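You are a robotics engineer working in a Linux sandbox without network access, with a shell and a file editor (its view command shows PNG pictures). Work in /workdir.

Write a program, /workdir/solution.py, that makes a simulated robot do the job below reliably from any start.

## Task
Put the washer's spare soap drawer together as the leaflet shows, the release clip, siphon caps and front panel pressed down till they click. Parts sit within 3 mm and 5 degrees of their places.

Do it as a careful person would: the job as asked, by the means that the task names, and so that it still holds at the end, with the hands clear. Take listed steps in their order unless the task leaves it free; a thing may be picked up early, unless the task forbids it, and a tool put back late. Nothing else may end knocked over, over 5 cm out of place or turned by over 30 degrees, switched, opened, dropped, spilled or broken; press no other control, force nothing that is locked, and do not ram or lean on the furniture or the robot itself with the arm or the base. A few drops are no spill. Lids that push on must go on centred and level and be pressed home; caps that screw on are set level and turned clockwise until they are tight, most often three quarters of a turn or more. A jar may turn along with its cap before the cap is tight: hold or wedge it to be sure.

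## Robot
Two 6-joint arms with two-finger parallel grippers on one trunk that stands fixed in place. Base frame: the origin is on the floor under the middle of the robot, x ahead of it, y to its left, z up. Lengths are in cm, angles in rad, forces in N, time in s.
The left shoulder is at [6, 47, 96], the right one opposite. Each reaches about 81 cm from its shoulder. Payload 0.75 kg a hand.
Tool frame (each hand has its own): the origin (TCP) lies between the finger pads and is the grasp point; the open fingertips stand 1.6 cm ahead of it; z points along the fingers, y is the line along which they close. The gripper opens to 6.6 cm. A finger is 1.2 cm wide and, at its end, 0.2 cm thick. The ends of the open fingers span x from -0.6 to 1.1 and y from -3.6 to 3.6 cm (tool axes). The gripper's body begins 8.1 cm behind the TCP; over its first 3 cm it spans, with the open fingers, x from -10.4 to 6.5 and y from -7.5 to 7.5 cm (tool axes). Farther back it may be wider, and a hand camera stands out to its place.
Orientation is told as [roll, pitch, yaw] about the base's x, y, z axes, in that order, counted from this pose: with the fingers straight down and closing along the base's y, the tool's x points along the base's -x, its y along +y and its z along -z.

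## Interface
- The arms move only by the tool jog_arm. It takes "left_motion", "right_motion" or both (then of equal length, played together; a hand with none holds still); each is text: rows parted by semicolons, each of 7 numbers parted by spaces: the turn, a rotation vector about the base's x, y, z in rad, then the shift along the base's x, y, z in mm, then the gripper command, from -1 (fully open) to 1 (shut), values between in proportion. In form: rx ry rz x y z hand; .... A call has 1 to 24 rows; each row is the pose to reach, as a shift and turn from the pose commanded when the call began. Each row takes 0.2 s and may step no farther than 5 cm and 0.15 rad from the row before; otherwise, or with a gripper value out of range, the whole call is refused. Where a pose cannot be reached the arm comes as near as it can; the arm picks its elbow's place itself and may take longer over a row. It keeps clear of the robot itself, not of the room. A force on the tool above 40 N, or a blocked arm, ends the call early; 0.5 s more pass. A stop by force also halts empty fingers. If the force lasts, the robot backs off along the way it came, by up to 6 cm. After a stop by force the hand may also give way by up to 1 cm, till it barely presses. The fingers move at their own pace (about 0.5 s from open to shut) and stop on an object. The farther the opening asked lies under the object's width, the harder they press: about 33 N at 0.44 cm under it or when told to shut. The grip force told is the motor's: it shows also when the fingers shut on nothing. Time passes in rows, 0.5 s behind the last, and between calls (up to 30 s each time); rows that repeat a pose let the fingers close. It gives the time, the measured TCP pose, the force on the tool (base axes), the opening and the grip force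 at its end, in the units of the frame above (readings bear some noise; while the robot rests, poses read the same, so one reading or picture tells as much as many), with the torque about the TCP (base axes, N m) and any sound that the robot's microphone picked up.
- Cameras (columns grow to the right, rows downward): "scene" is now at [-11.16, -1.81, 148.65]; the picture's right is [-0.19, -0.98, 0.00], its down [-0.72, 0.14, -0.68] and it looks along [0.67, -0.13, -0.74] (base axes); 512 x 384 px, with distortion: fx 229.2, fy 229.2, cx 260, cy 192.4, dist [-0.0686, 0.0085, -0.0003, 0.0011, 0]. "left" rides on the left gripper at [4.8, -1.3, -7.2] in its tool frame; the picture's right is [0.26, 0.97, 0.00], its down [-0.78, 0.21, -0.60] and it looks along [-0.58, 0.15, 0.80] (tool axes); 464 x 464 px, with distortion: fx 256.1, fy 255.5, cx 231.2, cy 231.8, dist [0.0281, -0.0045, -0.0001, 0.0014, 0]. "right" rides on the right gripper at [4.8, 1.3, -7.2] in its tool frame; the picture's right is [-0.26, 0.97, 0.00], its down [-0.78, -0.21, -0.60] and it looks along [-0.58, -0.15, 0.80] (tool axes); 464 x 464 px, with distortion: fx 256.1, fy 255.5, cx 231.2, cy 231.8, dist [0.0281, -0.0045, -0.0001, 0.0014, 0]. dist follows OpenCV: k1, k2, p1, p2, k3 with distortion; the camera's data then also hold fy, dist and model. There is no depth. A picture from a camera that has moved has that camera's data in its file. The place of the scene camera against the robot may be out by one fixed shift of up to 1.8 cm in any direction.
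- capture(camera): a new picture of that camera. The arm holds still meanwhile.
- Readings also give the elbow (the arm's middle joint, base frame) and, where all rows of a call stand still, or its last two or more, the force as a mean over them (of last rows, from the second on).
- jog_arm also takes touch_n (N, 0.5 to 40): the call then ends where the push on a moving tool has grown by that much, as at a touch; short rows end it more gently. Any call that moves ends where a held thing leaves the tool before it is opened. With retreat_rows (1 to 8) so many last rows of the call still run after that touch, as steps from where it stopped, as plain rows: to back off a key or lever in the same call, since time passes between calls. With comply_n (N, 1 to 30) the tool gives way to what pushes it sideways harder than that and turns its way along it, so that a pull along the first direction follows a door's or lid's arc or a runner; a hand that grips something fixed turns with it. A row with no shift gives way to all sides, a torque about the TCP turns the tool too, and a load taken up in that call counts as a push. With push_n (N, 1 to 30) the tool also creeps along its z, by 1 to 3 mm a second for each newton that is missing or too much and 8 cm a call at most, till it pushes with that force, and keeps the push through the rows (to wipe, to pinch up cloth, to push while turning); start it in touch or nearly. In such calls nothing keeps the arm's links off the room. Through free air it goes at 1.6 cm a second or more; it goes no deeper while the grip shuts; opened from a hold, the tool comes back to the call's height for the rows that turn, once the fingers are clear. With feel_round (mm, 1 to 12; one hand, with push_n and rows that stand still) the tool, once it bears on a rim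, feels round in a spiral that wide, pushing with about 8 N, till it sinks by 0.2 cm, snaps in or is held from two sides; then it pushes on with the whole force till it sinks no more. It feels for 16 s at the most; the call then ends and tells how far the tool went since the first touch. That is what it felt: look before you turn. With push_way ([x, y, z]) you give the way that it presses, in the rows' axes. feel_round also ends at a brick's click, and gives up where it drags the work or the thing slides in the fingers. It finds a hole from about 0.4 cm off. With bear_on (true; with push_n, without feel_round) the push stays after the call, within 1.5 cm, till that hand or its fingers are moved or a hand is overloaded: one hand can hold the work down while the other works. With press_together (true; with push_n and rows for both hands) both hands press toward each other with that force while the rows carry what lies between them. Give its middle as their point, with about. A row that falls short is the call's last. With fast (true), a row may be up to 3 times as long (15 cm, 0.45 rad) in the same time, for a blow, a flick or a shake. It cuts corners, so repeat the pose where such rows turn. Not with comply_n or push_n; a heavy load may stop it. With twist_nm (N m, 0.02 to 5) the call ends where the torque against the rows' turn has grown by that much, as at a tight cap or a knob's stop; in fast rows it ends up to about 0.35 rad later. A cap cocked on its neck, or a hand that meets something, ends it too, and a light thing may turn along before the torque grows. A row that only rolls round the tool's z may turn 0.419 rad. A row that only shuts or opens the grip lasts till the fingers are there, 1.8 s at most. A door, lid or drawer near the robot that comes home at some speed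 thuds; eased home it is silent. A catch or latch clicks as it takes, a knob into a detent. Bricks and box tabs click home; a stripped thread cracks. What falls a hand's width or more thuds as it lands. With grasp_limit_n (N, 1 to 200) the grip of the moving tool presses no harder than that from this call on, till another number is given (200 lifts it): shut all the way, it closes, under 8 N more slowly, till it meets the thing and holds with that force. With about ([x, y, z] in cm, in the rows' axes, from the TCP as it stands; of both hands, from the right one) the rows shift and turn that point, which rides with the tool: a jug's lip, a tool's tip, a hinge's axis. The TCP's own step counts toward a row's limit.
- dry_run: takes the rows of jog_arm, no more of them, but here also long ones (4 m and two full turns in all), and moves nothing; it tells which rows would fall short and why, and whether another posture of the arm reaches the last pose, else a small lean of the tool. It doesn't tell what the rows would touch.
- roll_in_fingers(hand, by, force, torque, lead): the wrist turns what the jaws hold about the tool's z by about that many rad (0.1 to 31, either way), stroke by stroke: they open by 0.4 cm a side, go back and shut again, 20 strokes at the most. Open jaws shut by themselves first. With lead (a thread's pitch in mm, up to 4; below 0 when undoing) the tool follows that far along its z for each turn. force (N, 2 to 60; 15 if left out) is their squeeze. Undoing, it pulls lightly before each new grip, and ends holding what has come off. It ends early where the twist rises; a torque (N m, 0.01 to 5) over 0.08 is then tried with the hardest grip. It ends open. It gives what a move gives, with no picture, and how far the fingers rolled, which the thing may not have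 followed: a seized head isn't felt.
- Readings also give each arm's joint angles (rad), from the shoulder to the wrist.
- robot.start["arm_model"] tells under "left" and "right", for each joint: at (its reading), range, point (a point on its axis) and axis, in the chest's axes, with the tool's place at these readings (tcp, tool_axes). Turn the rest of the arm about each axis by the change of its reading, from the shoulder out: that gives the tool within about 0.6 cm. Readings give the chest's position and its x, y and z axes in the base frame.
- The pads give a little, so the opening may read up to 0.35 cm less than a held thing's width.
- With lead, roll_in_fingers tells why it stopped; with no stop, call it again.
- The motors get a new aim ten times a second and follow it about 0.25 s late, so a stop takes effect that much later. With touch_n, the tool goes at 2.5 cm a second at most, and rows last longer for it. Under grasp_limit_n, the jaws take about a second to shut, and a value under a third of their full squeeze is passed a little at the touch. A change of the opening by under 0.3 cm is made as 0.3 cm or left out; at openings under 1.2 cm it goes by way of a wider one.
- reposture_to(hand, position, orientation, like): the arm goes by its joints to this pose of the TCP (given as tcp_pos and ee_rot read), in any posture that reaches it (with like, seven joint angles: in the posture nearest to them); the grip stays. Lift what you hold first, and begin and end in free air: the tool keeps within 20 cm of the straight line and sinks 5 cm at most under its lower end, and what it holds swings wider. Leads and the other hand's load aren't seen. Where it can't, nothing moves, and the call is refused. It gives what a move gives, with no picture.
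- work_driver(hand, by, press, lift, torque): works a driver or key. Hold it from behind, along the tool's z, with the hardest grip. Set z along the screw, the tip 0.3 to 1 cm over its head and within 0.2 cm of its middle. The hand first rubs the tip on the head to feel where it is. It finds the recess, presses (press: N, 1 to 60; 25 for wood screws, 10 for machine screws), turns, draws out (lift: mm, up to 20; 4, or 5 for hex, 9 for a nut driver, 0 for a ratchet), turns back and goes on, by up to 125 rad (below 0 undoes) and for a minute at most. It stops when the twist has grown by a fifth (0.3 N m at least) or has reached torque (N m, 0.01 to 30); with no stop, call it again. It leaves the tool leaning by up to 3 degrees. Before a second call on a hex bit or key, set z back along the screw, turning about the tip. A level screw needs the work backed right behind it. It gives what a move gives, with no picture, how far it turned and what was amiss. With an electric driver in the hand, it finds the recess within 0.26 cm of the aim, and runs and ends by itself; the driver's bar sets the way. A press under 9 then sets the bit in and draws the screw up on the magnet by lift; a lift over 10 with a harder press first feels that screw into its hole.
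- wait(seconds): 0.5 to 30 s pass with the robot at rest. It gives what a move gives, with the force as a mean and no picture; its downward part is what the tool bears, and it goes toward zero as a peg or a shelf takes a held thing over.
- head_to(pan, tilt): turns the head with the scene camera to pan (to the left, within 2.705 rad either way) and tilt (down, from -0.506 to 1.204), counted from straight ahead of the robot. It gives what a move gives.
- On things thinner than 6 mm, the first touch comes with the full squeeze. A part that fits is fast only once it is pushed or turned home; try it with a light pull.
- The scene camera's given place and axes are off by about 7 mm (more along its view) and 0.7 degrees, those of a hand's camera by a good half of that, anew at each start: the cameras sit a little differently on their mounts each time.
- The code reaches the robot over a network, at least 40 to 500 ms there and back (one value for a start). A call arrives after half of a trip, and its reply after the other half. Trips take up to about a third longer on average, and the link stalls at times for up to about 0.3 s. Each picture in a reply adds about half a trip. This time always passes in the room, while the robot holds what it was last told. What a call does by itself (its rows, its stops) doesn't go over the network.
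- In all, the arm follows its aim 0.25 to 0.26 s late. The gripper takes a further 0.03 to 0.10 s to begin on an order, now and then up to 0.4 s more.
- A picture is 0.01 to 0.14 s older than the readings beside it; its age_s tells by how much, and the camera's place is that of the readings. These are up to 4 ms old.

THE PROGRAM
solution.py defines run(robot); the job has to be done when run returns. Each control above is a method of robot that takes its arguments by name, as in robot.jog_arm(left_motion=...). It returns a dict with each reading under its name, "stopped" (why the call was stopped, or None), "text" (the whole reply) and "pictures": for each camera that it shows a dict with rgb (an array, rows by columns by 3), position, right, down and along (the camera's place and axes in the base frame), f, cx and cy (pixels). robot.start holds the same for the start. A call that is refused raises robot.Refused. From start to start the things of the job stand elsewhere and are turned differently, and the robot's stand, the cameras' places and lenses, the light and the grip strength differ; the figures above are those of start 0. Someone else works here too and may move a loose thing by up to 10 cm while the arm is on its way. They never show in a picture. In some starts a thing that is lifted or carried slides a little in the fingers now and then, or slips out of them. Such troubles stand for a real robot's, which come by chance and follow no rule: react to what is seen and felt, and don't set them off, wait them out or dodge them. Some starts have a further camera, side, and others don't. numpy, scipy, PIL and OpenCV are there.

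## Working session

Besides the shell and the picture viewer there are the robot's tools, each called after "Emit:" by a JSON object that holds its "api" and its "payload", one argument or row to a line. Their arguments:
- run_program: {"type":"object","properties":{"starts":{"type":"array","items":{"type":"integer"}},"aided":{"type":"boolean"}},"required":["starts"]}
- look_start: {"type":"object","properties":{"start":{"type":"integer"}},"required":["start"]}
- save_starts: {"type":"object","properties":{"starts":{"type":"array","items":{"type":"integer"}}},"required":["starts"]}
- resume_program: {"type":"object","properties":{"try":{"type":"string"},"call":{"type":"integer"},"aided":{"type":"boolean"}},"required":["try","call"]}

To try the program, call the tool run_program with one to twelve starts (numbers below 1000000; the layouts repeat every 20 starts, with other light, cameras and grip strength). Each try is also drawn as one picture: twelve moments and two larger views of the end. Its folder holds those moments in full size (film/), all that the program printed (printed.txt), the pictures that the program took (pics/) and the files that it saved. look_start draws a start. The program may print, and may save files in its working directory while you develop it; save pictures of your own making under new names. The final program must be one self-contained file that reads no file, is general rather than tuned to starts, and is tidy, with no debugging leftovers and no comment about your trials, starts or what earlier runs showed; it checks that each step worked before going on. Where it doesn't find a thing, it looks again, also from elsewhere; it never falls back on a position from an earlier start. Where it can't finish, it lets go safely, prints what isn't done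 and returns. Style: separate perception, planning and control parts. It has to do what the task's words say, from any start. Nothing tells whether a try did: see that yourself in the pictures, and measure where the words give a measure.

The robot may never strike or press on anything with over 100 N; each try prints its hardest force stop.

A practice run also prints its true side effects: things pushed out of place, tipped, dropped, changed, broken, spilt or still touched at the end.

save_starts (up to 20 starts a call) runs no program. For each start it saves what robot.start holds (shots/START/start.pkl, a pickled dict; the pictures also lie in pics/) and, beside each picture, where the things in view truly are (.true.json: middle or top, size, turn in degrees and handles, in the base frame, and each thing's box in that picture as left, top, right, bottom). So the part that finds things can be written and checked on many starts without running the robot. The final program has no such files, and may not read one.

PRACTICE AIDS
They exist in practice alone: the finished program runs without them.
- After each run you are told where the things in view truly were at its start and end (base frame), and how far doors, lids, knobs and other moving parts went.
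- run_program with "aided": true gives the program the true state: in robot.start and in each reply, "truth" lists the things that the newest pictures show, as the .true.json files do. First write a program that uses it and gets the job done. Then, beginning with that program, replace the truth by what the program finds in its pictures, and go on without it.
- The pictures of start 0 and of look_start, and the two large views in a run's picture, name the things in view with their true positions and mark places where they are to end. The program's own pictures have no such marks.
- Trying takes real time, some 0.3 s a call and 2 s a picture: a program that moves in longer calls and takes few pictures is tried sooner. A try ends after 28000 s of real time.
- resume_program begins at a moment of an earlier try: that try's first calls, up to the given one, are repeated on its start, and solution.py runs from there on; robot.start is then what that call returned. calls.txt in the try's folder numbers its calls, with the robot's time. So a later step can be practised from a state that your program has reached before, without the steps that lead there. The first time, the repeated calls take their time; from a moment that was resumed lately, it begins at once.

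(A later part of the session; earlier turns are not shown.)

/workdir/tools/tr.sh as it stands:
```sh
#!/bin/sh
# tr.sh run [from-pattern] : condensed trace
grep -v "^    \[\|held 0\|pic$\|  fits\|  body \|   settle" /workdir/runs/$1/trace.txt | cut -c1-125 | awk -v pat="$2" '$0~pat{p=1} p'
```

Emit:
{"api": "run_program", "payload": {
  "starts": [64,65,66,67,69,70,71,72,73,74,76,77],
  "aided": true
}}

```text
start 64: the program ran to its end; ended at 770 s after 414 calls; force stops 0; side effects: none; picture: runs/021_start64/film.png
truly, at the start (base frame, cm): soap drawer body middle [48.6, -0.7, 76.4], turned 79.0 degrees; softener insert middle [47.6, 14.2, 75.9], turned -83.0 degrees; bleach insert middle [32.4, -19.6, 75.9], turned -57.0 degrees; liquid detergent gate middle [33.3, 13.2, 76.8], turned 172.0 degrees; siphon cap middle [55.4, -18.0, 76.4], turned -5.0 degrees; siphon cap middle [46.1, -21.5, 74.9], turned -127.0 degrees; release clip middle [59.4, -22.7, 75.1], turned -100.0 degrees; drawer front panel middle [30.9, -1.2, 77.6], turned -76.0 degrees; almond nougat box middle [35.0, 25.0, 75.3], turned -88.0 degrees; saffron tin middle [49.5, 25.5, 75.2], turned -95.0 degrees; olive soap box middle [34.0, 33.8, 75.7], turned -88.0 degrees
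truly, at the end (base frame, cm): soap drawer body middle [48.6, -1.3, 76.4], turned 81.0 degrees; softener insert middle [53.6, -0.8, 76.9], turned 81.0 degrees; bleach insert middle [55.5, 3.6, 76.9], turned 81.0 degrees; liquid detergent gate middle [44.6, -5.4, 77.2], turned -99.0 degrees; siphon cap middle [51.3, -0.4, 78.0], turned -60.0 degrees; siphon cap middle [54.3, 3.8, 78.0], turned -149.0 degrees; release clip middle [42.6, 1.0, 77.7], turned -99.0 degrees; drawer front panel middle [59.4, -3.0, 77.7], turned 81.0 degrees; olive soap box middle [34.0, 33.8, 75.7], turned -88.0 degrees; brown parcel carton back bottom flap middle [31.6, 52.5, 75.2], turned to 0.0 degrees (shut 90.0, open 0.0); almond nougat box middle [35.0, 25.0, 75.3], turned -88.0 degrees; brown parcel carton back wall middle [41.0, 52.5, 75.2], turned to 178.0 degrees (shut 90.0, open 0.0); sewing kit tin middle [48.0, 34.0, 75.2], turned -92.0 degrees; saffron tin middle [49.5, 25.5, 75.2], turned -95.0 degrees; brown parcel carton back top flap middle [50.4, 52.5, 75.2], turned to 0.0 degrees (shut 90.0, open 0.0); brown parcel carton front bottom flap middle [31.6, 69.5, 74.2], turned to 0.0 degrees (shut 90.0, open 0.0)
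truly, parts that move: brown parcel carton right wall turns from 90 (shut) to 0 (open) degrees: 2 at the start, 2 to 2 on the way, 2 at the end; brown parcel carton right top flap turns from 90 (shut) to 0 (open) degrees: -0 at the start, -0 to -0 on the way, -0 at the end; brown parcel carton back wall turns from 90 (shut) to 0 (open) degrees: 178 at the start, 178 to 178 on the way, 178 at the end; brown parcel carton back top flap turns from 90 (shut) to 0 (open) degrees: 0 at the start, 0 to 0 on the way, 0 at the end; brown parcel carton back bottom flap turns from 90 (shut) to 0 (open) degrees: 0 at the start, 0 to 0 on the way, 0 at the end; brown parcel carton front bottom flap turns from 90 (shut) to 0 (open) degrees: 0 at the start, 0 to 0 on the way, 0 at the end; brown parcel carton right bottom flap turns from 90 (shut) to 0 (open) degrees: -0 at the start, -0 to -0 on the way, -0 at the end
softener insert: the softener insert is no longer there
calls 415 pics 76 cpu 79

start 65: the program ran to its end; ended at 691 s after 361 calls; force stops 0; side effects: none; picture: runs/021_start65/film.png
truly, at the start (base frame, cm): soap drawer body middle [51.7, 6.7, 76.4], turned -89.0 degrees; softener insert middle [36.5, 20.2, 75.9], turned 92.0 degrees; bleach insert middle [33.8, -13.3, 75.9], turned 4.0 degrees; liquid detergent gate middle [57.2, 24.5, 76.8], turned 113.0 degrees; siphon cap middle [34.5, -4.7, 76.4], turned -28.0 degrees; siphon cap middle [56.3, -14.2, 76.4], turned -3.0 degrees; release clip middle [50.6, -8.1, 75.1], turned -102.0 degrees; drawer front panel middle [38.4, 2.4, 77.6], turned -90.0 degrees; almond nougat box middle [35.0, 35.0, 75.3], turned -88.0 degrees; saffron tin middle [49.5, 35.5, 75.2], turned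 -95.0 degrees; olive soap box middle [34.0, 43.8, 75.7], turned -88.0 degrees; sewing kit tin middle [48.0, 44.0, 75.2], turned -92.0 degrees; soap drawer leaflet middle [77.2, 10.5, 87.3], turned -90.0 degrees
truly, at the end (base frame, cm): soap drawer body middle [51.3, 6.9, 76.4], turned -90.0 degrees; softener insert middle [46.5, 5.6, 76.9], turned -90.0 degrees; bleach insert middle [45.3, 0.7, 76.9], turned -90.0 degrees; liquid detergent gate middle [54.7, 11.6, 77.2], turned 91.0 degrees; siphon cap middle [48.9, 5.6, 78.0], turned -84.0 degrees; siphon cap middle [46.5, 0.8, 78.0], turned 14.0 degrees; release clip middle [57.7, 5.6, 77.7], turned -90.0 degrees; drawer front panel middle [40.4, 6.8, 77.7], turned -90.0 degrees; olive soap box middle [34.0, 43.8, 75.7], turned -88.0 degrees; almond nougat box middle [35.0, 35.0, 75.3], turned -88.0 degrees; brown parcel carton right bottom flap middle [32.0, 59.0, 74.5], turned to -0.0 degrees (shut 90.0, open 0.0); sewing kit tin middle [48.0, 44.0, 75.2], turned -92.0 degrees; saffron tin middle [49.5, 35.5, 75.2], turned -95.0 degrees; brown parcel carton back bottom flap middle [31.6, 62.5, 75.2], turned to 0.0 degrees (shut 90.0, open 0.0); brown parcel carton back wall middle [41.0, 62.5, 75.2], turned to 178.0 degrees (shut 90.0, open 0.0); brown parcel carton back top flap middle [50.4, 62.5, 75.2], turned to 0.0 degrees (shut 90.0, open 0.0)
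truly, parts that move: brown parcel carton right bottom flap turns from 90 (shut) to 0 (open) degrees: -0 at the start, -0 to -0 on the way, -0 at the end; brown parcel carton back top flap turns from 90 (shut) to 0 (open) degrees: 0 at the start, 0 to 0 on the way, 0 at the end; brown parcel carton back wall turns from 90 (shut) to 0 (open) degrees: 178 at the start, 178 to 178 on the way, 178 at the end; brown parcel carton back bottom flap turns from 90 (shut) to 0 (open) degrees: 0 at the start, 0 to 0 on the way, 0 at the end; brown parcel carton right wall turns from 90 (shut) to 0 (open) degrees: 2 at the start, 2 to 2 on the way, 2 at the end; brown parcel carton right top flap turns from 90 (shut) to 0 (open) degrees: -0 at the start, -0 to -0 on the way, -0 at the end
release clip: the release clip is no longer there
front panel: stopped in row 5 (left hand): the held thing left the tool; the commanded pose is now the measured one
calls 362 pics 72 cpu 73

start 66: the program ran to its end; ended at 890 s after 261 calls; force stops 0; side effects: none; picture: runs/021_start66/film.png
truly, at the start (base frame, cm): soap drawer body middle [48.8, 12.5, 76.4], turned -68.0 degrees; softener insert middle [27.1, -2.7, 75.9], turned -158.0 degrees; bleach insert middle [33.5, -13.6, 75.9], turned 112.0 degrees; liquid detergent gate middle [31.2, 21.0, 76.8], turned 119.0 degrees; siphon cap middle [40.5, -5.2, 74.9], turned 36.0 degrees; siphon cap middle [59.4, -12.9, 76.4], turned 21.0 degrees; release clip middle [52.4, -8.2, 75.1], turned 174.0 degrees; drawer front panel middle [33.3, 5.0, 77.6], turned -90.0 degrees; almond nougat box middle [35.0, 35.0, 75.3], turned -88.0 degrees; saffron tin middle [49.5, 35.5, 75.2], turned -95.0 degrees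; olive soap box middle [34.0, 43.8, 75.7], turned -88.0 degrees; sewing kit tin middle [48.0, 44.0, 75.2], turned -92.0 degrees; soap drawer leaflet middle [74.2, 8.5, 87.3], turned -88.0 degrees
truly, at the end (base frame, cm): soap drawer body middle [48.6, 12.6, 76.4], turned -67.0 degrees; softener insert middle [27.1, -2.7, 75.9], turned -158.0 degrees; bleach insert middle [33.5, -13.6, 75.9], turned 112.0 degrees; liquid detergent gate middle [49.9, 18.2, 77.2], turned 113.0 degrees; siphon cap middle [40.5, -5.2, 74.9], turned 36.0 degrees; siphon cap middle [59.4, -12.9, 76.4], turned 21.0 degrees; release clip middle [52.4, -8.2, 75.1], turned 174.0 degrees; drawer front panel middle [33.3, 5.0, 77.6], turned -90.0 degrees; olive soap box middle [34.0, 43.8, 75.7], turned -88.0 degrees; almond nougat box middle [35.0, 35.0, 75.3], turned -88.0 degrees; brown parcel carton right bottom flap middle [32.0, 59.0, 74.5], turned to -0.0 degrees (shut 90.0, open 0.0); sewing kit tin middle [48.0, 44.0, 75.2], turned -92.0 degrees; saffron tin middle [49.5, 35.5, 75.2], turned -95.0 degrees; brown parcel carton back bottom flap middle [31.6, 62.5, 75.2], turned to 0.0 degrees (shut 90.0, open 0.0); brown parcel carton right wall middle [41.0, 59.0, 74.5], turned to 2.0 degrees (shut 90.0, open 0.0); brown parcel carton back wall middle [41.0, 62.5, 75.2], turned to 178.0 degrees (shut 90.0, open 0.0)
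truly, parts that move: brown parcel carton back top flap turns from 90 (shut) to 0 (open) degrees: 0 at the start, 0 to 0 on the way, 0 at the end; brown parcel carton right bottom flap turns from 90 (shut) to 0 (open) degrees: -0 at the start, -0 to -0 on the way, -0 at the end; brown parcel carton right top flap turns from 90 (shut) to 0 (open) degrees: -0 at the start, -0 to -0 on the way, -0 at the end; brown parcel carton back wall turns from 90 (shut) to 0 (open) degrees: 178 at the start, 178 to 178 on the way, 178 at the end; brown parcel carton back bottom flap turns from 90 (shut) to 0 (open) degrees: 0 at the start, 0 to 0 on the way, 0 at the end; brown parcel carton right wall turns from 90 (shut) to 0 (open) degrees: 2 at the start, 2 to 2 on the way, 2 at the end
detergent gate: stopped in row 8 (left hand): the held thing left the tool; the commanded pose is now the measured one
detergent gate: no detergent gate is to be seen
detergent gate: no detergent gate is to be seen
detergent gate: no detergent gate is to be seen
detergent gate: no detergent gate is to be seen
detergent gate: no detergent gate is to be seen
detergent gate: no detergent gate is to be seen
Stopping: the detergent gate could not be put in. Not done: detergent gate, release clip, softener insert, bleach insert, softener's siphon cap, bleach's siphon cap, front panel.
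calls 262 pics 90 cpu 145

start 67: the program ran to its end; ended at 688 s after 407 calls; force stops 0; side effects: none; picture: runs/021_start67/film.png
truly, at the start (base frame, cm): soap drawer body middle [50.1, 2.7, 76.4], turned -92.0 degrees; softener insert middle [31.5, 18.3, 75.9], turned -115.0 degrees; bleach insert middle [30.7, -13.7, 75.9], turned 168.0 degrees; liquid detergent gate middle [51.3, 21.5, 76.8], turned -20.0 degrees; siphon cap middle [42.9, -9.2, 76.4], turned 26.0 degrees; siphon cap middle [48.7, -14.7, 74.9], turned 29.0 degrees; release clip middle [62.3, -12.1, 75.1], turned 110.0 degrees; drawer front panel middle [34.1, 1.7, 77.6], turned -75.0 degrees; almond nougat box middle [35.0, 35.0, 75.3], turned -88.0 degrees; saffron tin middle [49.5, 35.5, 75.2], turned -95.0 degrees; olive soap box middle [34.0, 43.8, 75.7], turned -88.0 degrees
truly, at the end (base frame, cm): soap drawer body middle [49.7, 2.1, 76.4], turned -92.0 degrees; softener insert middle [44.8, 1.0, 76.9], turned -92.0 degrees; bleach insert middle [43.5, -3.7, 76.9], turned -92.0 degrees; liquid detergent gate middle [53.2, 6.7, 77.2], turned -92.0 degrees; siphon cap middle [47.2, 0.9, 78.0], turned 9.0 degrees; siphon cap middle [44.6, -3.8, 78.0], turned -86.0 degrees; release clip middle [55.9, 0.5, 77.7], turned -94.0 degrees; drawer front panel middle [38.8, 2.5, 77.7], turned -92.0 degrees; olive soap box middle [34.0, 43.8, 75.7], turned -88.0 degrees; almond nougat box middle [35.0, 35.0, 75.3], turned -88.0 degrees; brown parcel carton right bottom flap middle [32.0, 59.0, 74.5], turned to -0.0 degrees (shut 90.0, open 0.0); sewing kit tin middle [48.0, 44.0, 75.2], turned -92.0 degrees; saffron tin middle [49.5, 35.5, 75.2], turned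 -95.0 degrees; brown parcel carton back bottom flap middle [31.6, 62.5, 75.2], turned to 0.0 degrees (shut 90.0, open 0.0); brown parcel carton back wall middle [41.0, 62.5, 75.2], turned to 178.0 degrees (shut 90.0, open 0.0); brown parcel carton back top flap middle [50.4, 62.5, 75.2], turned to 0.0 degrees (shut 90.0, open 0.0)
truly, parts that move: brown parcel carton right bottom flap turns from 90 (shut) to 0 (open) degrees: -0 at the start, -0 to -0 on the way, -0 at the end; brown parcel carton back bottom flap turns from 90 (shut) to 0 (open) degrees: 0 at the start, 0 to 0 on the way, 0 at the end; brown parcel carton back wall turns from 90 (shut) to 0 (open) degrees: 178 at the start, 178 to 178 on the way, 178 at the end; brown parcel carton back top flap turns from 90 (shut) to 0 (open) degrees: 0 at the start, 0 to 0 on the way, 0 at the end; brown parcel carton right wall turns from 90 (shut) to 0 (open) degrees: 2 at the start, 2 to 2 on the way, 2 at the end; brown parcel carton right top flap turns from 90 (shut) to 0 (open) degrees: -0 at the start, -0 to -0 on the way, -0 at the end
bleach insert: the bleach insert is no longer there
calls 408 pics 75 cpu 80

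start 69: the program ran to its end; ended at 797 s after 450 calls; force stops 0; side effects: none; picture: runs/021_start69/film.png
truly, at the start (base frame, cm): soap drawer body middle [51.2, 7.1, 76.4], turned -163.0 degrees; softener insert middle [27.6, 10.9, 75.9], turned -167.0 degrees; bleach insert middle [29.5, -9.1, 75.9], turned 12.0 degrees; liquid detergent gate middle [40.9, 24.8, 76.8], turned 89.0 degrees; siphon cap middle [44.0, -9.5, 76.4], turned 9.0 degrees; siphon cap middle [45.9, -14.0, 76.4], turned 32.0 degrees; release clip middle [60.9, -9.0, 75.1], turned -127.0 degrees; drawer front panel middle [34.7, 9.6, 77.6], turned -87.0 degrees; almond nougat box middle [35.0, 35.0, 75.3], turned -88.0 degrees; saffron tin middle [49.5, 35.5, 75.2], turned -95.0 degrees; olive soap box middle [34.0, 43.8, 75.7], turned -88.0 degrees
truly, at the end (base frame, cm): soap drawer body middle [54.2, 7.8, 76.4], turned -164.0 degrees; softener insert middle [51.5, 12.1, 76.9], turned -164.0 degrees; bleach insert middle [46.8, 11.9, 76.9], turned -164.0 degrees; liquid detergent gate middle [59.6, 5.9, 77.2], turned -163.0 degrees; siphon cap middle [52.2, 9.8, 78.0], turned 55.0 degrees; siphon cap middle [47.1, 10.8, 78.0], turned -176.0 degrees; release clip middle [54.7, 1.4, 77.7], turned -163.0 degrees; drawer front panel middle [51.1, 18.3, 77.7], turned -164.0 degrees; olive soap box middle [34.0, 43.8, 75.7], turned -88.0 degrees; almond nougat box middle [35.0, 35.0, 75.3], turned -88.0 degrees; sewing kit tin middle [48.0, 44.0, 75.2], turned -92.0 degrees; saffron tin middle [49.5, 35.5, 75.2], turned -95.0 degrees; brown parcel carton back bottom flap middle [31.6, 62.5, 75.2], turned to 0.0 degrees (shut 90.0, open 0.0); brown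 parcel carton back wall middle [41.0, 62.5, 75.2], turned to 178.0 degrees (shut 90.0, open 0.0); brown parcel carton back top flap middle [50.4, 62.5, 75.2], turned to 0.0 degrees (shut 90.0, open 0.0)
truly, parts that move: brown parcel carton right top flap turns from 90 (shut) to 0 (open) degrees: -0 at the start, -0 to -0 on the way, -0 at the end; brown parcel carton right wall turns from 90 (shut) to 0 (open) degrees: 2 at the start, 2 to 2 on the way, 2 at the end; brown parcel carton back top flap turns from 90 (shut) to 0 (open) degrees: 0 at the start, 0 to 0 on the way, 0 at the end; brown parcel carton back wall turns from 90 (shut) to 0 (open) degrees: 178 at the start, 178 to 178 on the way, 178 at the end; brown parcel carton back bottom flap turns from 90 (shut) to 0 (open) degrees: 0 at the start, 0 to 0 on the way, 0 at the end
release clip: the drawer's body is no longer there
release clip: things stand otherwise at the release clip
front panel: the drawer's body is no longer there
calls 451 pics 87 cpu 87

start 70: the program ran to its end; ended at 594 s after 355 calls; force stops 0; side effects: none; picture: runs/021_start70/film.png
truly, at the start (base frame, cm): soap drawer body middle [53.7, -1.1, 76.4], turned -88.0 degrees; softener insert middle [43.6, 14.5, 75.9], turned -91.0 degrees; bleach insert middle [34.2, -18.4, 75.9], turned -42.0 degrees; liquid detergent gate middle [44.3, 21.9, 76.8], turned -136.0 degrees; siphon cap middle [40.3, -5.8, 76.4], turned 20.0 degrees; siphon cap middle [53.5, -20.8, 76.4], turned 6.0 degrees; release clip middle [58.8, -15.4, 75.1], turned -105.0 degrees; drawer front panel middle [35.7, 5.2, 77.6], turned -89.0 degrees; almond nougat box middle [40.0, 30.0, 75.3], turned -88.0 degrees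; olive soap box middle [39.0, 38.8, 75.7], turned -88.0 degrees; saffron tin middle [54.5, 30.5, 75.2], turned -95.0 degrees; sewing kit tin middle [53.0, 39.0, 75.2], turned -92.0 degrees
truly, at the end (base frame, cm): soap drawer body middle [51.6, 1.5, 76.4], turned -66.0 degrees; softener insert middle [47.7, -1.8, 76.9], turned -66.0 degrees; liquid detergent gate middle [52.7, 7.2, 77.2], turned 114.0 degrees; siphon cap middle [49.9, -0.8, 78.0], turned -60.0 degrees; release clip middle [57.9, 2.9, 77.7], turned 115.0 degrees; drawer front panel middle [41.7, -3.0, 77.7], turned -66.0 degrees; olive soap box middle [39.0, 38.8, 75.7], turned -88.0 degrees; almond nougat box middle [40.0, 30.0, 75.3], turned -88.0 degrees; sewing kit tin middle [53.0, 39.0, 75.2], turned -92.0 degrees; saffron tin middle [54.5, 30.5, 75.2], turned -95.0 degrees
truly, parts that move: brown parcel carton back bottom flap turns from 90 (shut) to 0 (open) degrees: 0 at the start, 0 to 0 on the way, 0 at the end; brown parcel carton right wall turns from 90 (shut) to 0 (open) degrees: 2 at the start, 2 to 2 on the way, 2 at the end; brown parcel carton back wall turns from 90 (shut) to 0 (open) degrees: 178 at the start, 178 to 178 on the way, 178 at the end; brown parcel carton right top flap turns from 90 (shut) to 0 (open) degrees: -0 at the start, -0 to -0 on the way, -0 at the end
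calls 356 pics 68 cpu 80

start 71: the program ran to its end; ended at 683 s after 359 calls; force stops 0; side effects: none; picture: runs/021_start71/film.png
truly, at the start (base frame, cm): soap drawer body middle [54.1, 0.6, 76.4], turned -173.0 degrees; softener insert middle [34.2, 20.5, 75.9], turned 138.0 degrees; bleach insert middle [32.2, -20.9, 75.9], turned -105.0 degrees; liquid detergent gate middle [48.9, 17.6, 76.8], turned -50.0 degrees; siphon cap middle [55.0, -18.6, 76.4], turned 5.0 degrees; siphon cap middle [46.6, -18.1, 76.4], turned -7.0 degrees; release clip middle [59.7, -19.1, 75.1], turned 124.0 degrees; drawer front panel middle [34.6, 2.9, 77.6], turned -63.0 degrees; almond nougat box middle [35.0, 30.0, 75.3], turned -88.0 degrees; saffron tin middle [49.5, 30.5, 75.2], turned -95.0 degrees; olive soap box middle [34.0, 38.8, 75.7], turned -88.0 degrees; sewing kit tin middle [48.0, 39.0, 75.2], turned -92.0 degrees
truly, at the end (base frame, cm): soap drawer body middle [53.9, 0.5, 76.4], turned -173.0 degrees; softener insert middle [52.0, 5.1, 76.9], turned -173.0 degrees; bleach insert middle [47.2, 5.6, 76.9], turned -172.0 degrees; liquid detergent gate middle [59.0, -2.2, 77.2], turned -173.0 degrees; siphon cap middle [47.3, 4.5, 78.0], turned 58.0 degrees; siphon cap middle [52.3, 2.7, 78.0], turned 89.0 degrees; release clip middle [53.4, -6.0, 77.7], turned 7.0 degrees; drawer front panel middle [52.5, 11.3, 77.7], turned -173.0 degrees; olive soap box middle [34.0, 38.8, 75.7], turned -88.0 degrees; almond nougat box middle [35.0, 30.0, 75.3], turned -88.0 degrees; brown parcel carton right bottom flap middle [32.0, 54.0, 74.5], turned to -0.0 degrees (shut 90.0, open 0.0); brown parcel carton back bottom flap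 middle [31.6, 57.5, 75.2], turned to 0.0 degrees (shut 90.0, open 0.0); sewing kit tin middle [48.0, 39.0, 75.2], turned -92.0 degrees; brown parcel carton back wall middle [41.0, 57.5, 75.2], turned to 178.0 degrees (shut 90.0, open 0.0); saffron tin middle [49.5, 30.5, 75.2], turned -95.0 degrees; brown parcel carton back top flap middle [50.4, 57.5, 75.2], turned to 0.0 degrees (shut 90.0, open 0.0)
truly, parts that move: brown parcel carton back top flap turns from 90 (shut) to 0 (open) degrees: 0 at the start, 0 to 0 on the way, 0 at the end; brown parcel carton back wall turns from 90 (shut) to 0 (open) degrees: 178 at the start, 178 to 178 on the way, 178 at the end; brown parcel carton right bottom flap turns from 90 (shut) to 0 (open) degrees: -0 at the start, -0 to -0 on the way, -0 at the end; brown parcel carton back bottom flap turns from 90 (shut) to 0 (open) degrees: 0 at the start, 0 to 0 on the way, 0 at the end; brown parcel carton right top flap turns from 90 (shut) to 0 (open) degrees: -0 at the start, -0 to -0 on the way, -0 at the end; brown parcel carton right wall turns from 90 (shut) to 0 (open) degrees: 2 at the start, 2 to 2 on the way, 2 at the end
calls 360 pics 67 cpu 69

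start 72: the program ran to its end; ended at 772 s after 397 calls; force stops 0; side effects: none; picture: runs/021_start72/film.png
truly, at the start (base frame, cm): soap drawer body middle [50.6, 11.7, 76.4], turned -89.0 degrees; softener insert middle [32.9, 29.2, 75.9], turned -12.0 degrees; bleach insert middle [33.0, -7.0, 75.9], turned 110.0 degrees; liquid detergent gate middle [49.7, 28.1, 76.8], turned -107.0 degrees; siphon cap middle [43.9, -6.4, 74.9], turned 47.0 degrees; siphon cap middle [50.1, -7.3, 76.4], turned 10.0 degrees; release clip middle [60.2, -6.3, 75.1], turned -155.0 degrees; drawer front panel middle [34.5, 7.7, 77.6], turned -79.0 degrees; almond nougat box middle [35.0, 40.0, 75.3], turned -88.0 degrees
truly, at the end (base frame, cm): soap drawer body middle [50.2, 11.7, 76.4], turned -90.0 degrees; softener insert middle [45.5, 10.5, 76.9], turned -90.0 degrees; bleach insert middle [44.2, 5.8, 76.9], turned -90.0 degrees; liquid detergent gate middle [53.6, 16.5, 77.2], turned -90.0 degrees; siphon cap middle [45.4, 5.8, 78.0], turned -80.0 degrees; siphon cap middle [47.9, 10.5, 78.0], turned -62.0 degrees; release clip middle [56.6, 10.4, 77.7], turned 90.0 degrees; drawer front panel middle [39.3, 11.8, 77.7], turned -90.0 degrees; almond nougat box middle [35.0, 40.0, 75.3], turned -88.0 degrees; olive soap box middle [34.0, 48.8, 75.7], turned -88.0 degrees; saffron tin middle [49.5, 40.5, 75.2], turned -95.0 degrees; sewing kit tin middle [48.0, 49.0, 75.2], turned -92.0 degrees; brown parcel carton back bottom flap middle [31.6, 67.5, 75.2], turned to 0.0 degrees (shut 90.0, open 0.0); brown parcel carton back wall middle [41.0, 67.5, 75.2], turned to 178.0 degrees (shut 90.0, open 0.0)
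truly, parts that move: brown parcel carton right top flap turns from 90 (shut) to 0 (open) degrees: -0 at the start, -0 to -0 on the way, -0 at the end; brown parcel carton right wall turns from 90 (shut) to 0 (open) degrees: 2 at the start, 2 to 2 on the way, 2 at the end; brown parcel carton back top flap turns from 90 (shut) to 0 (open) degrees: 0 at the start, 0 to 0 on the way, 0 at the end; brown parcel carton back wall turns from 90 (shut) to 0 (open) degrees: 178 at the start, 178 to 178 on the way, 178 at the end; brown parcel carton back bottom flap turns from 90 (shut) to 0 (open) degrees: 0 at the start, 0 to 0 on the way, 0 at the end
calls 398 pics 69 cpu 76

start 73: the program ran to its end; ended at 831 s after 453 calls; force stops 0; side effects: none; picture: runs/021_start73/film.png
truly, at the start (base frame, cm): soap drawer body middle [50.1, 3.1, 76.4], turned -92.0 degrees; softener insert middle [25.4, 9.7, 75.9], turned 173.0 degrees; bleach insert middle [36.4, -12.7, 75.9], turned -97.0 degrees; liquid detergent gate middle [44.9, 21.1, 76.8], turned -15.0 degrees; siphon cap middle [44.0, -12.6, 76.4], turned -14.0 degrees; siphon cap middle [50.9, -12.5, 76.4], turned -11.0 degrees; release clip middle [56.8, -12.3, 75.1], turned 127.0 degrees; drawer front panel middle [32.5, 4.0, 77.6], turned -83.0 degrees; almond nougat box middle [35.0, 35.0, 75.3], turned -88.0 degrees; saffron tin middle [49.5, 35.5, 75.2], turned -95.0 degrees; olive soap box middle [34.0, 43.8, 75.7], turned -88.0 degrees; sewing kit tin middle [48.0, 44.0, 75.2], turned -92.0 degrees; soap drawer leaflet middle [75.1, 10.8, 87.3], turned -90.0 degrees
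truly, at the end (base frame, cm): soap drawer body middle [49.8, 3.2, 76.4], turned -94.0 degrees; softener insert middle [44.9, 2.2, 76.9], turned -94.0 degrees; bleach insert middle [43.4, -2.3, 76.9], turned -94.0 degrees; liquid detergent gate middle [53.5, 7.7, 77.2], turned 86.0 degrees; siphon cap middle [44.5, -2.4, 78.0], turned -3.0 degrees; siphon cap middle [47.3, 2.1, 78.0], turned 0.0 degrees; release clip middle [56.1, 1.4, 77.7], turned -95.0 degrees; drawer front panel middle [39.0, 4.0, 77.7], turned -94.0 degrees; almond nougat box middle [35.0, 35.0, 75.3], turned -88.0 degrees; sewing kit tin middle [48.0, 44.0, 75.2], turned -92.0 degrees; saffron tin middle [49.5, 35.5, 75.2], turned -95.0 degrees
truly, parts that move: brown parcel carton back bottom flap turns from 90 (shut) to 0 (open) degrees: 0 at the start, 0 to 0 on the way, 0 at the end; brown parcel carton right wall turns from 90 (shut) to 0 (open) degrees: 2 at the start, 2 to 2 on the way, 2 at the end; brown parcel carton back wall turns from 90 (shut) to 0 (open) degrees: 178 at the start, 178 to 178 on the way, 178 at the end; brown parcel carton right top flap turns from 90 (shut) to 0 (open) degrees: -0 at the start, -0 to -0 on the way, -0 at the end; brown parcel carton back top flap turns from 90 (shut) to 0 (open) degrees: 0 at the start, 0 to 0 on the way, 0 at the end
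softener insert: the softener insert does not go in
calls 454 pics 79 cpu 83

start 74: the program ran to its end; ended at 586 s after 308 calls; force stops 0; side effects: none; picture: runs/021_start74/film.png
truly, at the start (base frame, cm): soap drawer body middle [48.3, -0.2, 76.4], turned -104.0 degrees; softener insert middle [30.8, 19.0, 75.9], turned -96.0 degrees; bleach insert middle [35.2, -18.2, 75.9], turned -43.0 degrees; liquid detergent gate middle [61.0, 16.8, 76.8], turned -126.0 degrees; siphon cap middle [44.4, -17.6, 76.4], turned 22.0 degrees; siphon cap middle [51.7, -21.4, 76.4], turned 11.0 degrees; release clip middle [55.9, -16.9, 75.1], turned 167.0 degrees; drawer front panel middle [30.5, -3.1, 77.6], turned -72.0 degrees; almond nougat box middle [35.0, 30.0, 75.3], turned -88.0 degrees; saffron tin middle [49.5, 30.5, 75.2], turned -95.0 degrees; olive soap box middle [34.0, 38.8, 75.7], turned -88.0 degrees
truly, at the end (base frame, cm): soap drawer body middle [47.9, -0.7, 76.4], turned -104.0 degrees; softener insert middle [42.9, -0.8, 76.9], turned -104.0 degrees; bleach insert middle [40.7, -5.1, 76.9], turned -104.0 degrees; liquid detergent gate middle [52.3, 3.1, 77.2], turned -104.0 degrees; siphon cap middle [41.8, -5.4, 78.0], turned 39.0 degrees; siphon cap middle [45.2, -1.4, 78.0], turned 25.0 degrees; release clip middle [53.8, -3.4, 77.7], turned -103.0 degrees; drawer front panel middle [37.3, 1.9, 77.7], turned -104.0 degrees; olive soap box middle [34.0, 38.8, 75.7], turned -88.0 degrees; almond nougat box middle [35.0, 30.0, 75.3], turned -88.0 degrees; brown parcel carton right bottom flap middle [32.0, 54.0, 74.5], turned to -0.0 degrees (shut 90.0, open 0.0); brown parcel carton back bottom flap middle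 [31.6, 57.5, 75.2], turned to 0.0 degrees (shut 90.0, open 0.0); sewing kit tin middle [48.0, 39.0, 75.2], turned -92.0 degrees; brown parcel carton back wall middle [41.0, 57.5, 75.2], turned to 178.0 degrees (shut 90.0, open 0.0); saffron tin middle [49.5, 30.5, 75.2], turned -95.0 degrees; brown parcel carton back top flap middle [50.4, 57.5, 75.2], turned to 0.0 degrees (shut 90.0, open 0.0)
truly, parts that move: brown parcel carton right top flap turns from 90 (shut) to 0 (open) degrees: -0 at the start, -0 to -0 on the way, -0 at the end; brown parcel carton right wall turns from 90 (shut) to 0 (open) degrees: 2 at the start, 2 to 2 on the way, 2 at the end; brown parcel carton right bottom flap turns from 90 (shut) to 0 (open) degrees: -0 at the start, -0 to -0 on the way, -0 at the end; brown parcel carton back wall turns from 90 (shut) to 0 (open) degrees: 178 at the start, 178 to 178 on the way, 178 at the end; brown parcel carton back top flap turns from 90 (shut) to 0 (open) degrees: 0 at the start, 0 to 0 on the way, 0 at the end; brown parcel carton back bottom flap turns from 90 (shut) to 0 (open) degrees: 0 at the start, 0 to 0 on the way, 0 at the end
calls 309 pics 61 cpu 65

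start 76: the program ran to its end; ended at 585 s after 337 calls; force stops 0; side effects: none; picture: runs/021_start76/film.png
truly, at the start (base frame, cm): soap drawer body middle [48.3, 6.8, 76.4], turned -99.0 degrees; softener insert middle [39.8, 25.8, 75.9], turned 17.0 degrees; bleach insert middle [33.2, -12.6, 75.9], turned 120.0 degrees; liquid detergent gate middle [29.6, 27.3, 76.8], turned 48.0 degrees; siphon cap middle [47.0, -8.6, 76.4], turned 16.0 degrees; siphon cap middle [60.2, -15.3, 76.4], turned -8.0 degrees; release clip middle [52.5, -8.3, 75.1], turned -126.0 degrees; drawer front panel middle [28.9, 7.2, 77.6], turned -92.0 degrees; almond nougat box middle [35.0, 35.0, 75.3], turned -88.0 degrees; saffron tin middle [49.5, 35.5, 75.2], turned -95.0 degrees; olive soap box middle [34.0, 43.8, 75.7], turned -88.0 degrees; soap drawer leaflet middle [74.0, 10.5, 87.3], turned -96.0 degrees; sewing kit tin middle [48.0, 44.0, 75.2], turned -92.0 degrees
truly, at the end (base frame, cm): soap drawer body middle [48.0, 6.5, 76.4], turned -99.0 degrees; softener insert middle [43.0, 6.0, 76.9], turned -100.0 degrees; bleach insert middle [41.0, 1.6, 76.9], turned -100.0 degrees; liquid detergent gate middle [52.0, 10.7, 77.2], turned -100.0 degrees; siphon cap middle [42.2, 1.4, 78.0], turned 20.0 degrees; siphon cap middle [45.3, 5.6, 78.0], turned 4.0 degrees; release clip middle [54.0, 4.2, 77.7], turned -100.0 degrees; drawer front panel middle [37.2, 8.3, 77.7], turned -99.0 degrees; olive soap box middle [34.0, 43.8, 75.7], turned -88.0 degrees; almond nougat box middle [35.0, 35.0, 75.3], turned -88.0 degrees; sewing kit tin middle [48.0, 44.0, 75.2], turned -92.0 degrees; saffron tin middle [49.5, 35.5, 75.2], turned -95.0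 degrees; brown parcel carton back bottom flap middle [31.6, 62.5, 75.2], turned to 0.0 degrees (shut 90.0, open 0.0); brown parcel carton right wall middle [41.0, 59.0, 74.5], turned to 2.0 degrees (shut 90.0, open 0.0); brown parcel carton back wall middle [41.0, 62.5, 75.2], turned to 178.0 degrees (shut 90.0, open 0.0); brown parcel carton back top flap middle [50.4, 62.5, 75.2], turned to 0.0 degrees (shut 90.0, open 0.0)
truly, parts that move: brown parcel carton back top flap turns from 90 (shut) to 0 (open) degrees: 0 at the start, 0 to 0 on the way, 0 at the end; brown parcel carton back wall turns from 90 (shut) to 0 (open) degrees: 178 at the start, 178 to 178 on the way, 178 at the end; brown parcel carton right top flap turns from 90 (shut) to 0 (open) degrees: -0 at the start, -0 to -0 on the way, -0 at the end; brown parcel carton right wall turns from 90 (shut) to 0 (open) degrees: 2 at the start, 2 to 2 on the way, 2 at the end; brown parcel carton back bottom flap turns from 90 (shut) to 0 (open) degrees: 0 at the start, 0 to 0 on the way, 0 at the end
calls 338 pics 64 cpu 67

start 77: the program ran to its end; ended at 872 s after 486 calls; force stops 1, the hardest at 40 N; side effects: none; picture: runs/021_start77/film.png
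truly, at the start (base frame, cm): soap drawer body middle [53.3, -4.9, 76.4], turned -93.0 degrees; softener insert middle [34.6, 15.0, 75.9], turned -52.0 degrees; bleach insert middle [39.2, -20.8, 75.9], turned -84.0 degrees; liquid detergent gate middle [54.3, 11.7, 76.8], turned 20.0 degrees; siphon cap middle [50.3, -17.6, 76.4], turned -3.0 degrees; siphon cap middle [48.3, -25.0, 76.4], turned -22.0 degrees; release clip middle [55.3, -20.6, 75.1], turned 105.0 degrees; drawer front panel middle [32.4, -6.8, 75.2], turned 81.0 degrees; almond nougat box middle [35.0, 25.0, 75.3], turned -88.0 degrees; saffron tin middle [49.5, 25.5, 75.2], turned -95.0 degrees; olive soap box middle [34.0, 33.8, 75.7], turned -88.0 degrees; sewing kit tin middle [48.0, 34.0, 75.2], turned -92.0 degrees; soap drawer leaflet middle [77.0, 2.2, 87.3], turned -90.0 degrees
truly, at the end (base frame, cm): soap drawer body middle [57.4, -2.1, 76.4], turned -19.0 degrees; softener insert middle [57.0, -7.0, 76.9], turned -19.0 degrees; bleach insert middle [61.1, -9.7, 76.9], turned -19.0 degrees; liquid detergent gate middle [54.0, 2.6, 77.2], turned 161.0 degrees; siphon cap middle [61.5, -8.6, 78.0], turned 82.0 degrees; siphon cap middle [57.8, -4.8, 78.0], turned 51.0 degrees; release clip middle [60.7, 3.5, 77.7], turned -20.0 degrees; drawer front panel middle [53.8, -12.4, 77.7], turned -19.0 degrees; olive soap box middle [34.0, 33.8, 75.7], turned -88.0 degrees; brown parcel carton right bottom flap middle [32.0, 49.0, 74.5], turned to -0.0 degrees (shut 90.0, open 0.0); brown parcel carton back bottom flap middle [31.6, 52.5, 75.2], turned to 0.0 degrees (shut 90.0, open 0.0); almond nougat box middle [35.0, 25.0, 75.3], turned -88.0 degrees; brown parcel carton back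 wall middle [41.0, 52.5, 75.2], turned to 178.0 degrees (shut 90.0, open 0.0); sewing kit tin middle [48.0, 34.0, 75.2], turned -92.0 degrees; saffron tin middle [49.5, 25.5, 75.2], turned -95.0 degrees; brown parcel carton back top flap middle [50.4, 52.5, 75.2], turned to 0.0 degrees (shut 90.0, open 0.0)
truly, parts that move: brown parcel carton right top flap turns from 90 (shut) to 0 (open) degrees: -0 at the start, -0 to -0 on the way, -0 at the end; brown parcel carton right wall turns from 90 (shut) to 0 (open) degrees: 2 at the start, 2 to 2 on the way, 2 at the end; brown parcel carton back top flap turns from 90 (shut) to 0 (open) degrees: 0 at the start, 0 to 0 on the way, 0 at the end; brown parcel carton back bottom flap turns from 90 (shut) to 0 (open) degrees: 0 at the start, 0 to 0 on the way, 0 at the end; brown parcel carton back wall turns from 90 (shut) to 0 (open) degrees: 178 at the start, 178 to 178 on the way, 178 at the end; brown parcel carton front bottom flap turns from 90 (shut) to 0 (open) degrees: 0 at the start, 0 to 0 on the way, 0 at the end; brown parcel carton right bottom flap turns from 90 (shut) to 0 (open) degrees: -0 at the start, -0 to -0 on the way, -0 at the end
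softener insert: stopped in row 5 (right hand): the held thing left the tool; the commanded pose is now the measured one
front panel: the drawer's body is no longer there
front panel: stopped in row 4 (right hand): the force on the tool passed its limit at 40 N (the readings are from after the stop); the commanded pose is now the measured one
calls 487 pics 92 cpu 93
```

```bash
cd /workdir; python3 tools/chk.py '021*'; sh tools/tr.sh 021_start66 "^detergent" | head -20
```

```text
021_start64 t 769.9 worst 0.09 ok snaps 4 thud 0 blocked 0 tips 0 stops 0
      !! softener insert: the softener insert is no longer there
021_start65 t 690.8 worst 0.20 ok snaps 4 thud 0 blocked 0 tips 0 stops 2
      !! release clip: the release clip is no longer there
      !! front panel: stopped in row 5 (left hand): the held thing left the tool; the commanded pose is now the measured one
021_start66 t 889.7 worst 22.38 BAD {'elease clip0': array([22.4,  0. , 61. ]), 'ener insert0': array([21.4,  0. , 89. ]), 'each insert0': array([21.9,  0. ,  1. ]), 'siphon cap0': array([17.2, 90. ,  0. ]), 'siphon cap1': array([12.4, 90. ,  0. ]), 'front panel0': array([ 6.2,  0. , 23. ])} snaps 0 thud 0 blocked 0 tips 0 stops 2
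      !! detergent gate: stopped in row 8 (left hand): the held thing left the tool; the commanded pose is now the measured one
      !! detergent gate: no detergent gate is to be seen
      !! detergent gate: no detergent gate is to be seen
      !! detergent gate: no detergent gate is to be seen
      !! detergent gate: no detergent gate is to be seen
      !! detergent gate: no detergent gate is to be seen
      !! detergent gate: no detergent gate is to be seen
      !! Stopping: the detergent gate could not be put in. Not done: detergent gate, release clip, softener insert, bleach insert, softener's siphon cap, bl
021_start67 t 688.4 worst 0.13 ok snaps 4 thud 0 blocked 1 tips 0 stops 0
      !! bleach insert: the bleach insert is no longer there
021_start69 t 796.6 worst 0.13 ok snaps 4 thud 0 blocked 2 tips 0 stops 0
      !! release clip: the drawer's body is no longer there
      !! release clip: things stand otherwise at the release clip
      !! front panel: the drawer's body is no longer there
021_start70 t 594.4 worst 0.17 ok snaps 4 thud 0 blocked 0 tips 0 stops 0
      slide drawer body [-1.5  3. ] 24.0
021_start71 t 683.1 worst 0.12 ok snaps 4 thud 0 blocked 0 tips 0 stops 0
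021_start72 t 771.5 worst 0.18 ok snaps 4 thud 0 blocked 1 tips 0 stops 0
021_start73 t 831.3 worst 0.08 ok snaps 4 thud 0 blocked 4 tips 0 stops 0
      !! softener insert: the softener insert does not go in
021_start74 t 585.8 worst 0.11 ok snaps 4 thud 0 blocked 0 tips 0 stops 0
021_start76 t 585.0 worst 0.16 ok snaps 4 thud 0 blocked 0 tips 0 stops 0
021_start77 t 872.2 worst 0.09 ok snaps 4 thud 0 blocked 2 tips 0 stops 4
      !! softener insert: stopped in row 5 (right hand): the held thing left the tool; the commanded pose is now the measured one
      !! front panel: the drawer's body is no longer there
      !! front panel: stopped in row 4 (right hand): the force on the tool passed its limit at 40 N (the readings are from after the stop); the commanded po
detergent gate [('l', 0, 1.4), ('l', 0, 1.4)] t 131.5
  confirm 0.79 0.98 361 [-0.01 -0.05  0.04]
  grasp [-0.09 -0.03  0.  ] opening 1.29 1.4
  taken 0.6 [-0.04 -0.05  0.03]
  miss [ 0.19 -0.03  5.57] [ 0.55 -0.4   0.14]
  SLID 0.71 38 67 [-0.01  0.   -0.7 ] [ 0.69 -0.05  0.29]
  miss [0.05 0.08 2.96] [-0.64 -0.03 -0.1 ]
# 73 jog_arm None stopped in row 8 (left hand): the held thing left the tool; the commanded pose is now the measured one Fals
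!! detergent gate: stopped in row 8 (left hand): the held thing left the tool; the commanded pose is now the measured one
search ['detergent gate'] [49.8  18.2  75.76]
search ['detergent gate'] [53.   19.8  75.76]
search ['detergent gate'] [45.   18.2  75.76]
  found orange 0.19 0.2 [49.26 20.19 77.19]
search ['detergent gate'] [45.   18.2  75.76]
  found orange 0.21 0.22 [49.45 19.99 77.19]
search ['detergent gate'] [59.4  21.4  75.76]
  found orange 0.2 0.21 [49.44 19.99 77.2 ]
search ['detergent gate'] [59.4  21.4  75.76]
  found orange 0.18 0.2 [49.43 19.98 77.2 ]
search ['detergent gate'] [40.2   7.   75.76]
```

```bash
cd /workdir && sh tools/tr.sh 021_start77 "^softener" | grep -v "confirm\|taken\|found" | cut -c1-110 | head -100
```

```text
softener insert [('r', 30, 4.3), ('r', 30, 4.3)] t 296.3
  grasp [-0.03 -0.19 -0.12] opening 4.16 4.3
# 151 jog_arm None stopped in row 5 (right hand): the held thing left the tool; the commanded pose is now the 
!! softener insert: stopped in row 5 (right hand): the held thing left the tool; the commanded pose is now the
search ['softener insert'] [33.8  15.   75.78]
search ['softener insert'] [33.8  15.   75.78]
search ['softener insert'] [37.   11.8  75.78]
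softener insert [('r', 30, 4.3), ('r', 30, 4.3)] t 337.3
  grasp [ 0.09 -0.03 -0.1 ] opening 4.16 4.3
  miss [ 0.11 -0.08  6.28] [-0.63 -0.21 -0.34]
  miss [-0.   -0.03  4.35] [ 0.11  0.03 -0.05]
  miss [-0.03  0.05  0.37] [-0.46 -0.36 -0.27]
  clicked False drop 0.25
  seating softener insert [-0.01  0.04 -0.02] 0.1
bleach insert [('r', 0, 4.3), ('r', 0, 4.3)] t 411.2
  grasp [-0.   -0.01  0.01] opening 4.16 4.3
  miss [-0.03 -0.1   6.19] [-0.14  0.02 -0.08]
  miss [-0.02 -0.03  4.26] [ 0.14  0.09 -0.11]
  miss [ 0.03 -0.04  1.31] [-0.08  0.27  0.05]
  clicked False drop 1.25
  seating bleach insert [ 0.04  0.04 -0.05] 0.4
siphon cap [('r', 10, 1.8), ('r', 10, 1.8)] t 455.7
  grasp [ 0.08  0.05 -0.05] opening 1.66 1.8
  miss [ 0.11 -0.02  4.94] [-0.15  0.37 -0.02]
  miss [0.02 0.06 3.12] [ 0.35  0.28 -0.23]
  miss [-0.01  0.01 -0.  ] [ 0.41 -0.57  0.  ]
  press 14 [-0.04 -0.03 -0.1 ] [-6.2 -5.6 16.5] 0.987
# 262 jog_arm snap None False
  press 24 [ 0.01 -0.03 -0.22] [-3.9 -2.7 25.4] 1.009
  clicked True drop 0.0
  seating siphon cap [-0.01  0.03 -0.11] 0.9
siphon cap [('r', 0, 1.8), ('r', 0, 1.8)] t 507.0
  grasp [-0.03 -0.01 -0.04] opening 1.66 1.8
  miss [-0.15 -0.12  5.01] [0.4  0.3  0.09]
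  miss [ 0.02 -0.03  3.12] [ 0.23 -0.01 -0.02]
  miss [ 0.02 -0.04  0.11] [-0.42  0.32  0.04]
  press 14 [-0.04 -0.07 -0.16] [-3.2 -3.3 16.6] 0.898
# 294 jog_arm snap None False
  press 24 [ 0.02 -0.04 -0.29] [ 0.4 -0.6 26.5] 0.918
  clicked True drop 0.0
  seating siphon cap [ 0.01  0.02 -0.01] 1.2
front panel [('r', 5, 1.95), ('r', 5, 1.95), ('r', 45, 1.95), ('r', 50, 1.95), ('r', 0, 1.4), ('r', 0, 1.4)] t
  grasp [-0.02 -0.04  0.01] opening 1.82 1.95
  down [0.13 0.08 0.08]
front panel [('r', 45, 1.95), ('r', 50, 1.95), ('r', 0, 1.4), ('r', 0, 1.4)] t 593.7
  grasp [-0.08 -0.17 -0.02] opening 1.79 1.95
  down [0.01 0.06 0.16]
front panel [('r', 0, 1.4), ('r', 0, 1.4)] t 634.5
  grasp [0.04 0.04 0.04] opening 1.31 1.4
  SLID 0.69 31 63 [ 0.03  0.03 -1.14] [ 0.42 -0.47 -0.28]
  miss [ 0.17 -0.03  5.92] [ 0.58 -0.75 -0.41]
  miss [ 0.15 -0.09  5.29] [0.03 0.24 0.15]
  SLID 0.65 42 52 [ 0.06 -0.25  0.8 ] [-0.5   5.22 -0.35]
  miss [-0.48  0.02  0.9 ] [-0.22  5.02 -0.37]
  blocked
  SLID 0.74 48 57 [ 0.07  0.01 -0.08] [-0.63 -1.21 -0.47]
  miss [ 0.   -0.06  5.15] [-0.73 -0.9  -0.52]
  miss [-0.01 -0.1   5.17] [-0.09  0.12 -0.23]
  SLID 0.67 43 58 [-0.07  0.11  0.38] [ 0.76 -0.06  0.43]
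  miss [-0.13  0.02  0.58] [ 0.85  0.12 -0.3 ]
  blocked
  SLID 0.7 50 63 [-0.04 -0.01 -0.9 ] [-0.4  -0.94  0.17]
!! front panel: the drawer's body is no longer there
body search True [52.07 -5.35 73.8 ]
body search True [52.07 -5.35 73.8 ]
body search True [52.07 -5.35 73.8 ]
body search True [52.07 -5.35 73.8 ]
body search True [52.07 -5.35 73.8 ]
body search True [52.07 -5.35 73.8 ]
# 421 jog_arm None stopped in row 4 (right hand): the force on the tool passed its limit at 40 N (the readings
!! front panel: stopped in row 4 (right hand): the force on the tool passed its limit at 40 N (the readings ar
body search False [57.09 -1.7  73.79]
  SLID 0.79 48 77 [-0.01  0.01  0.5 ] [-1.61 -2.27  0.17]
  down [0.24 0.12 0.22]
front panel [('r', 10, 1.4), ('r', 10, 1.4)] t 790.0
  grasp [-0.14  0.01  0.01] opening 1.31 1.4
  miss [-0.03 -0.14  6.93] [-0.3  -0.07  0.08]
  miss [-0.   -0.14  5.19] [ 0.21 -0.08 -0.14]
  miss [-0.07 -0.02  0.07] [ 0.59 -0.06 -0.38]
# 470 jog_arm snap None False
  press 14 [ 0.02 -0.   -0.14] [ 3.3  2.1 17. ] 0.968
  clicked True drop 0.0
  seating front panel [-0.21  0.    0.38] 1.8
  seating front panel [-0.12  0.06  0.15] 0.7
  seating detergent gate [-0.01  0.06  0.04] 1.4
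  seating release clip [-0.02  0.01  0.01] 2.0
  seating softener insert [-0.   -0.02  0.01] 0.5
  seating bleach insert [-0.01 -0.   -0.01] 0.5
  seating siphon cap [-0.01  0.   -0.07] 0.3
  seating siphon cap [-0.01  0.   -0.02] 0.7
  seating front panel [-0.06  0.04 -0.01] 0.6
!! calls 487 pics 92 cpu 93
```

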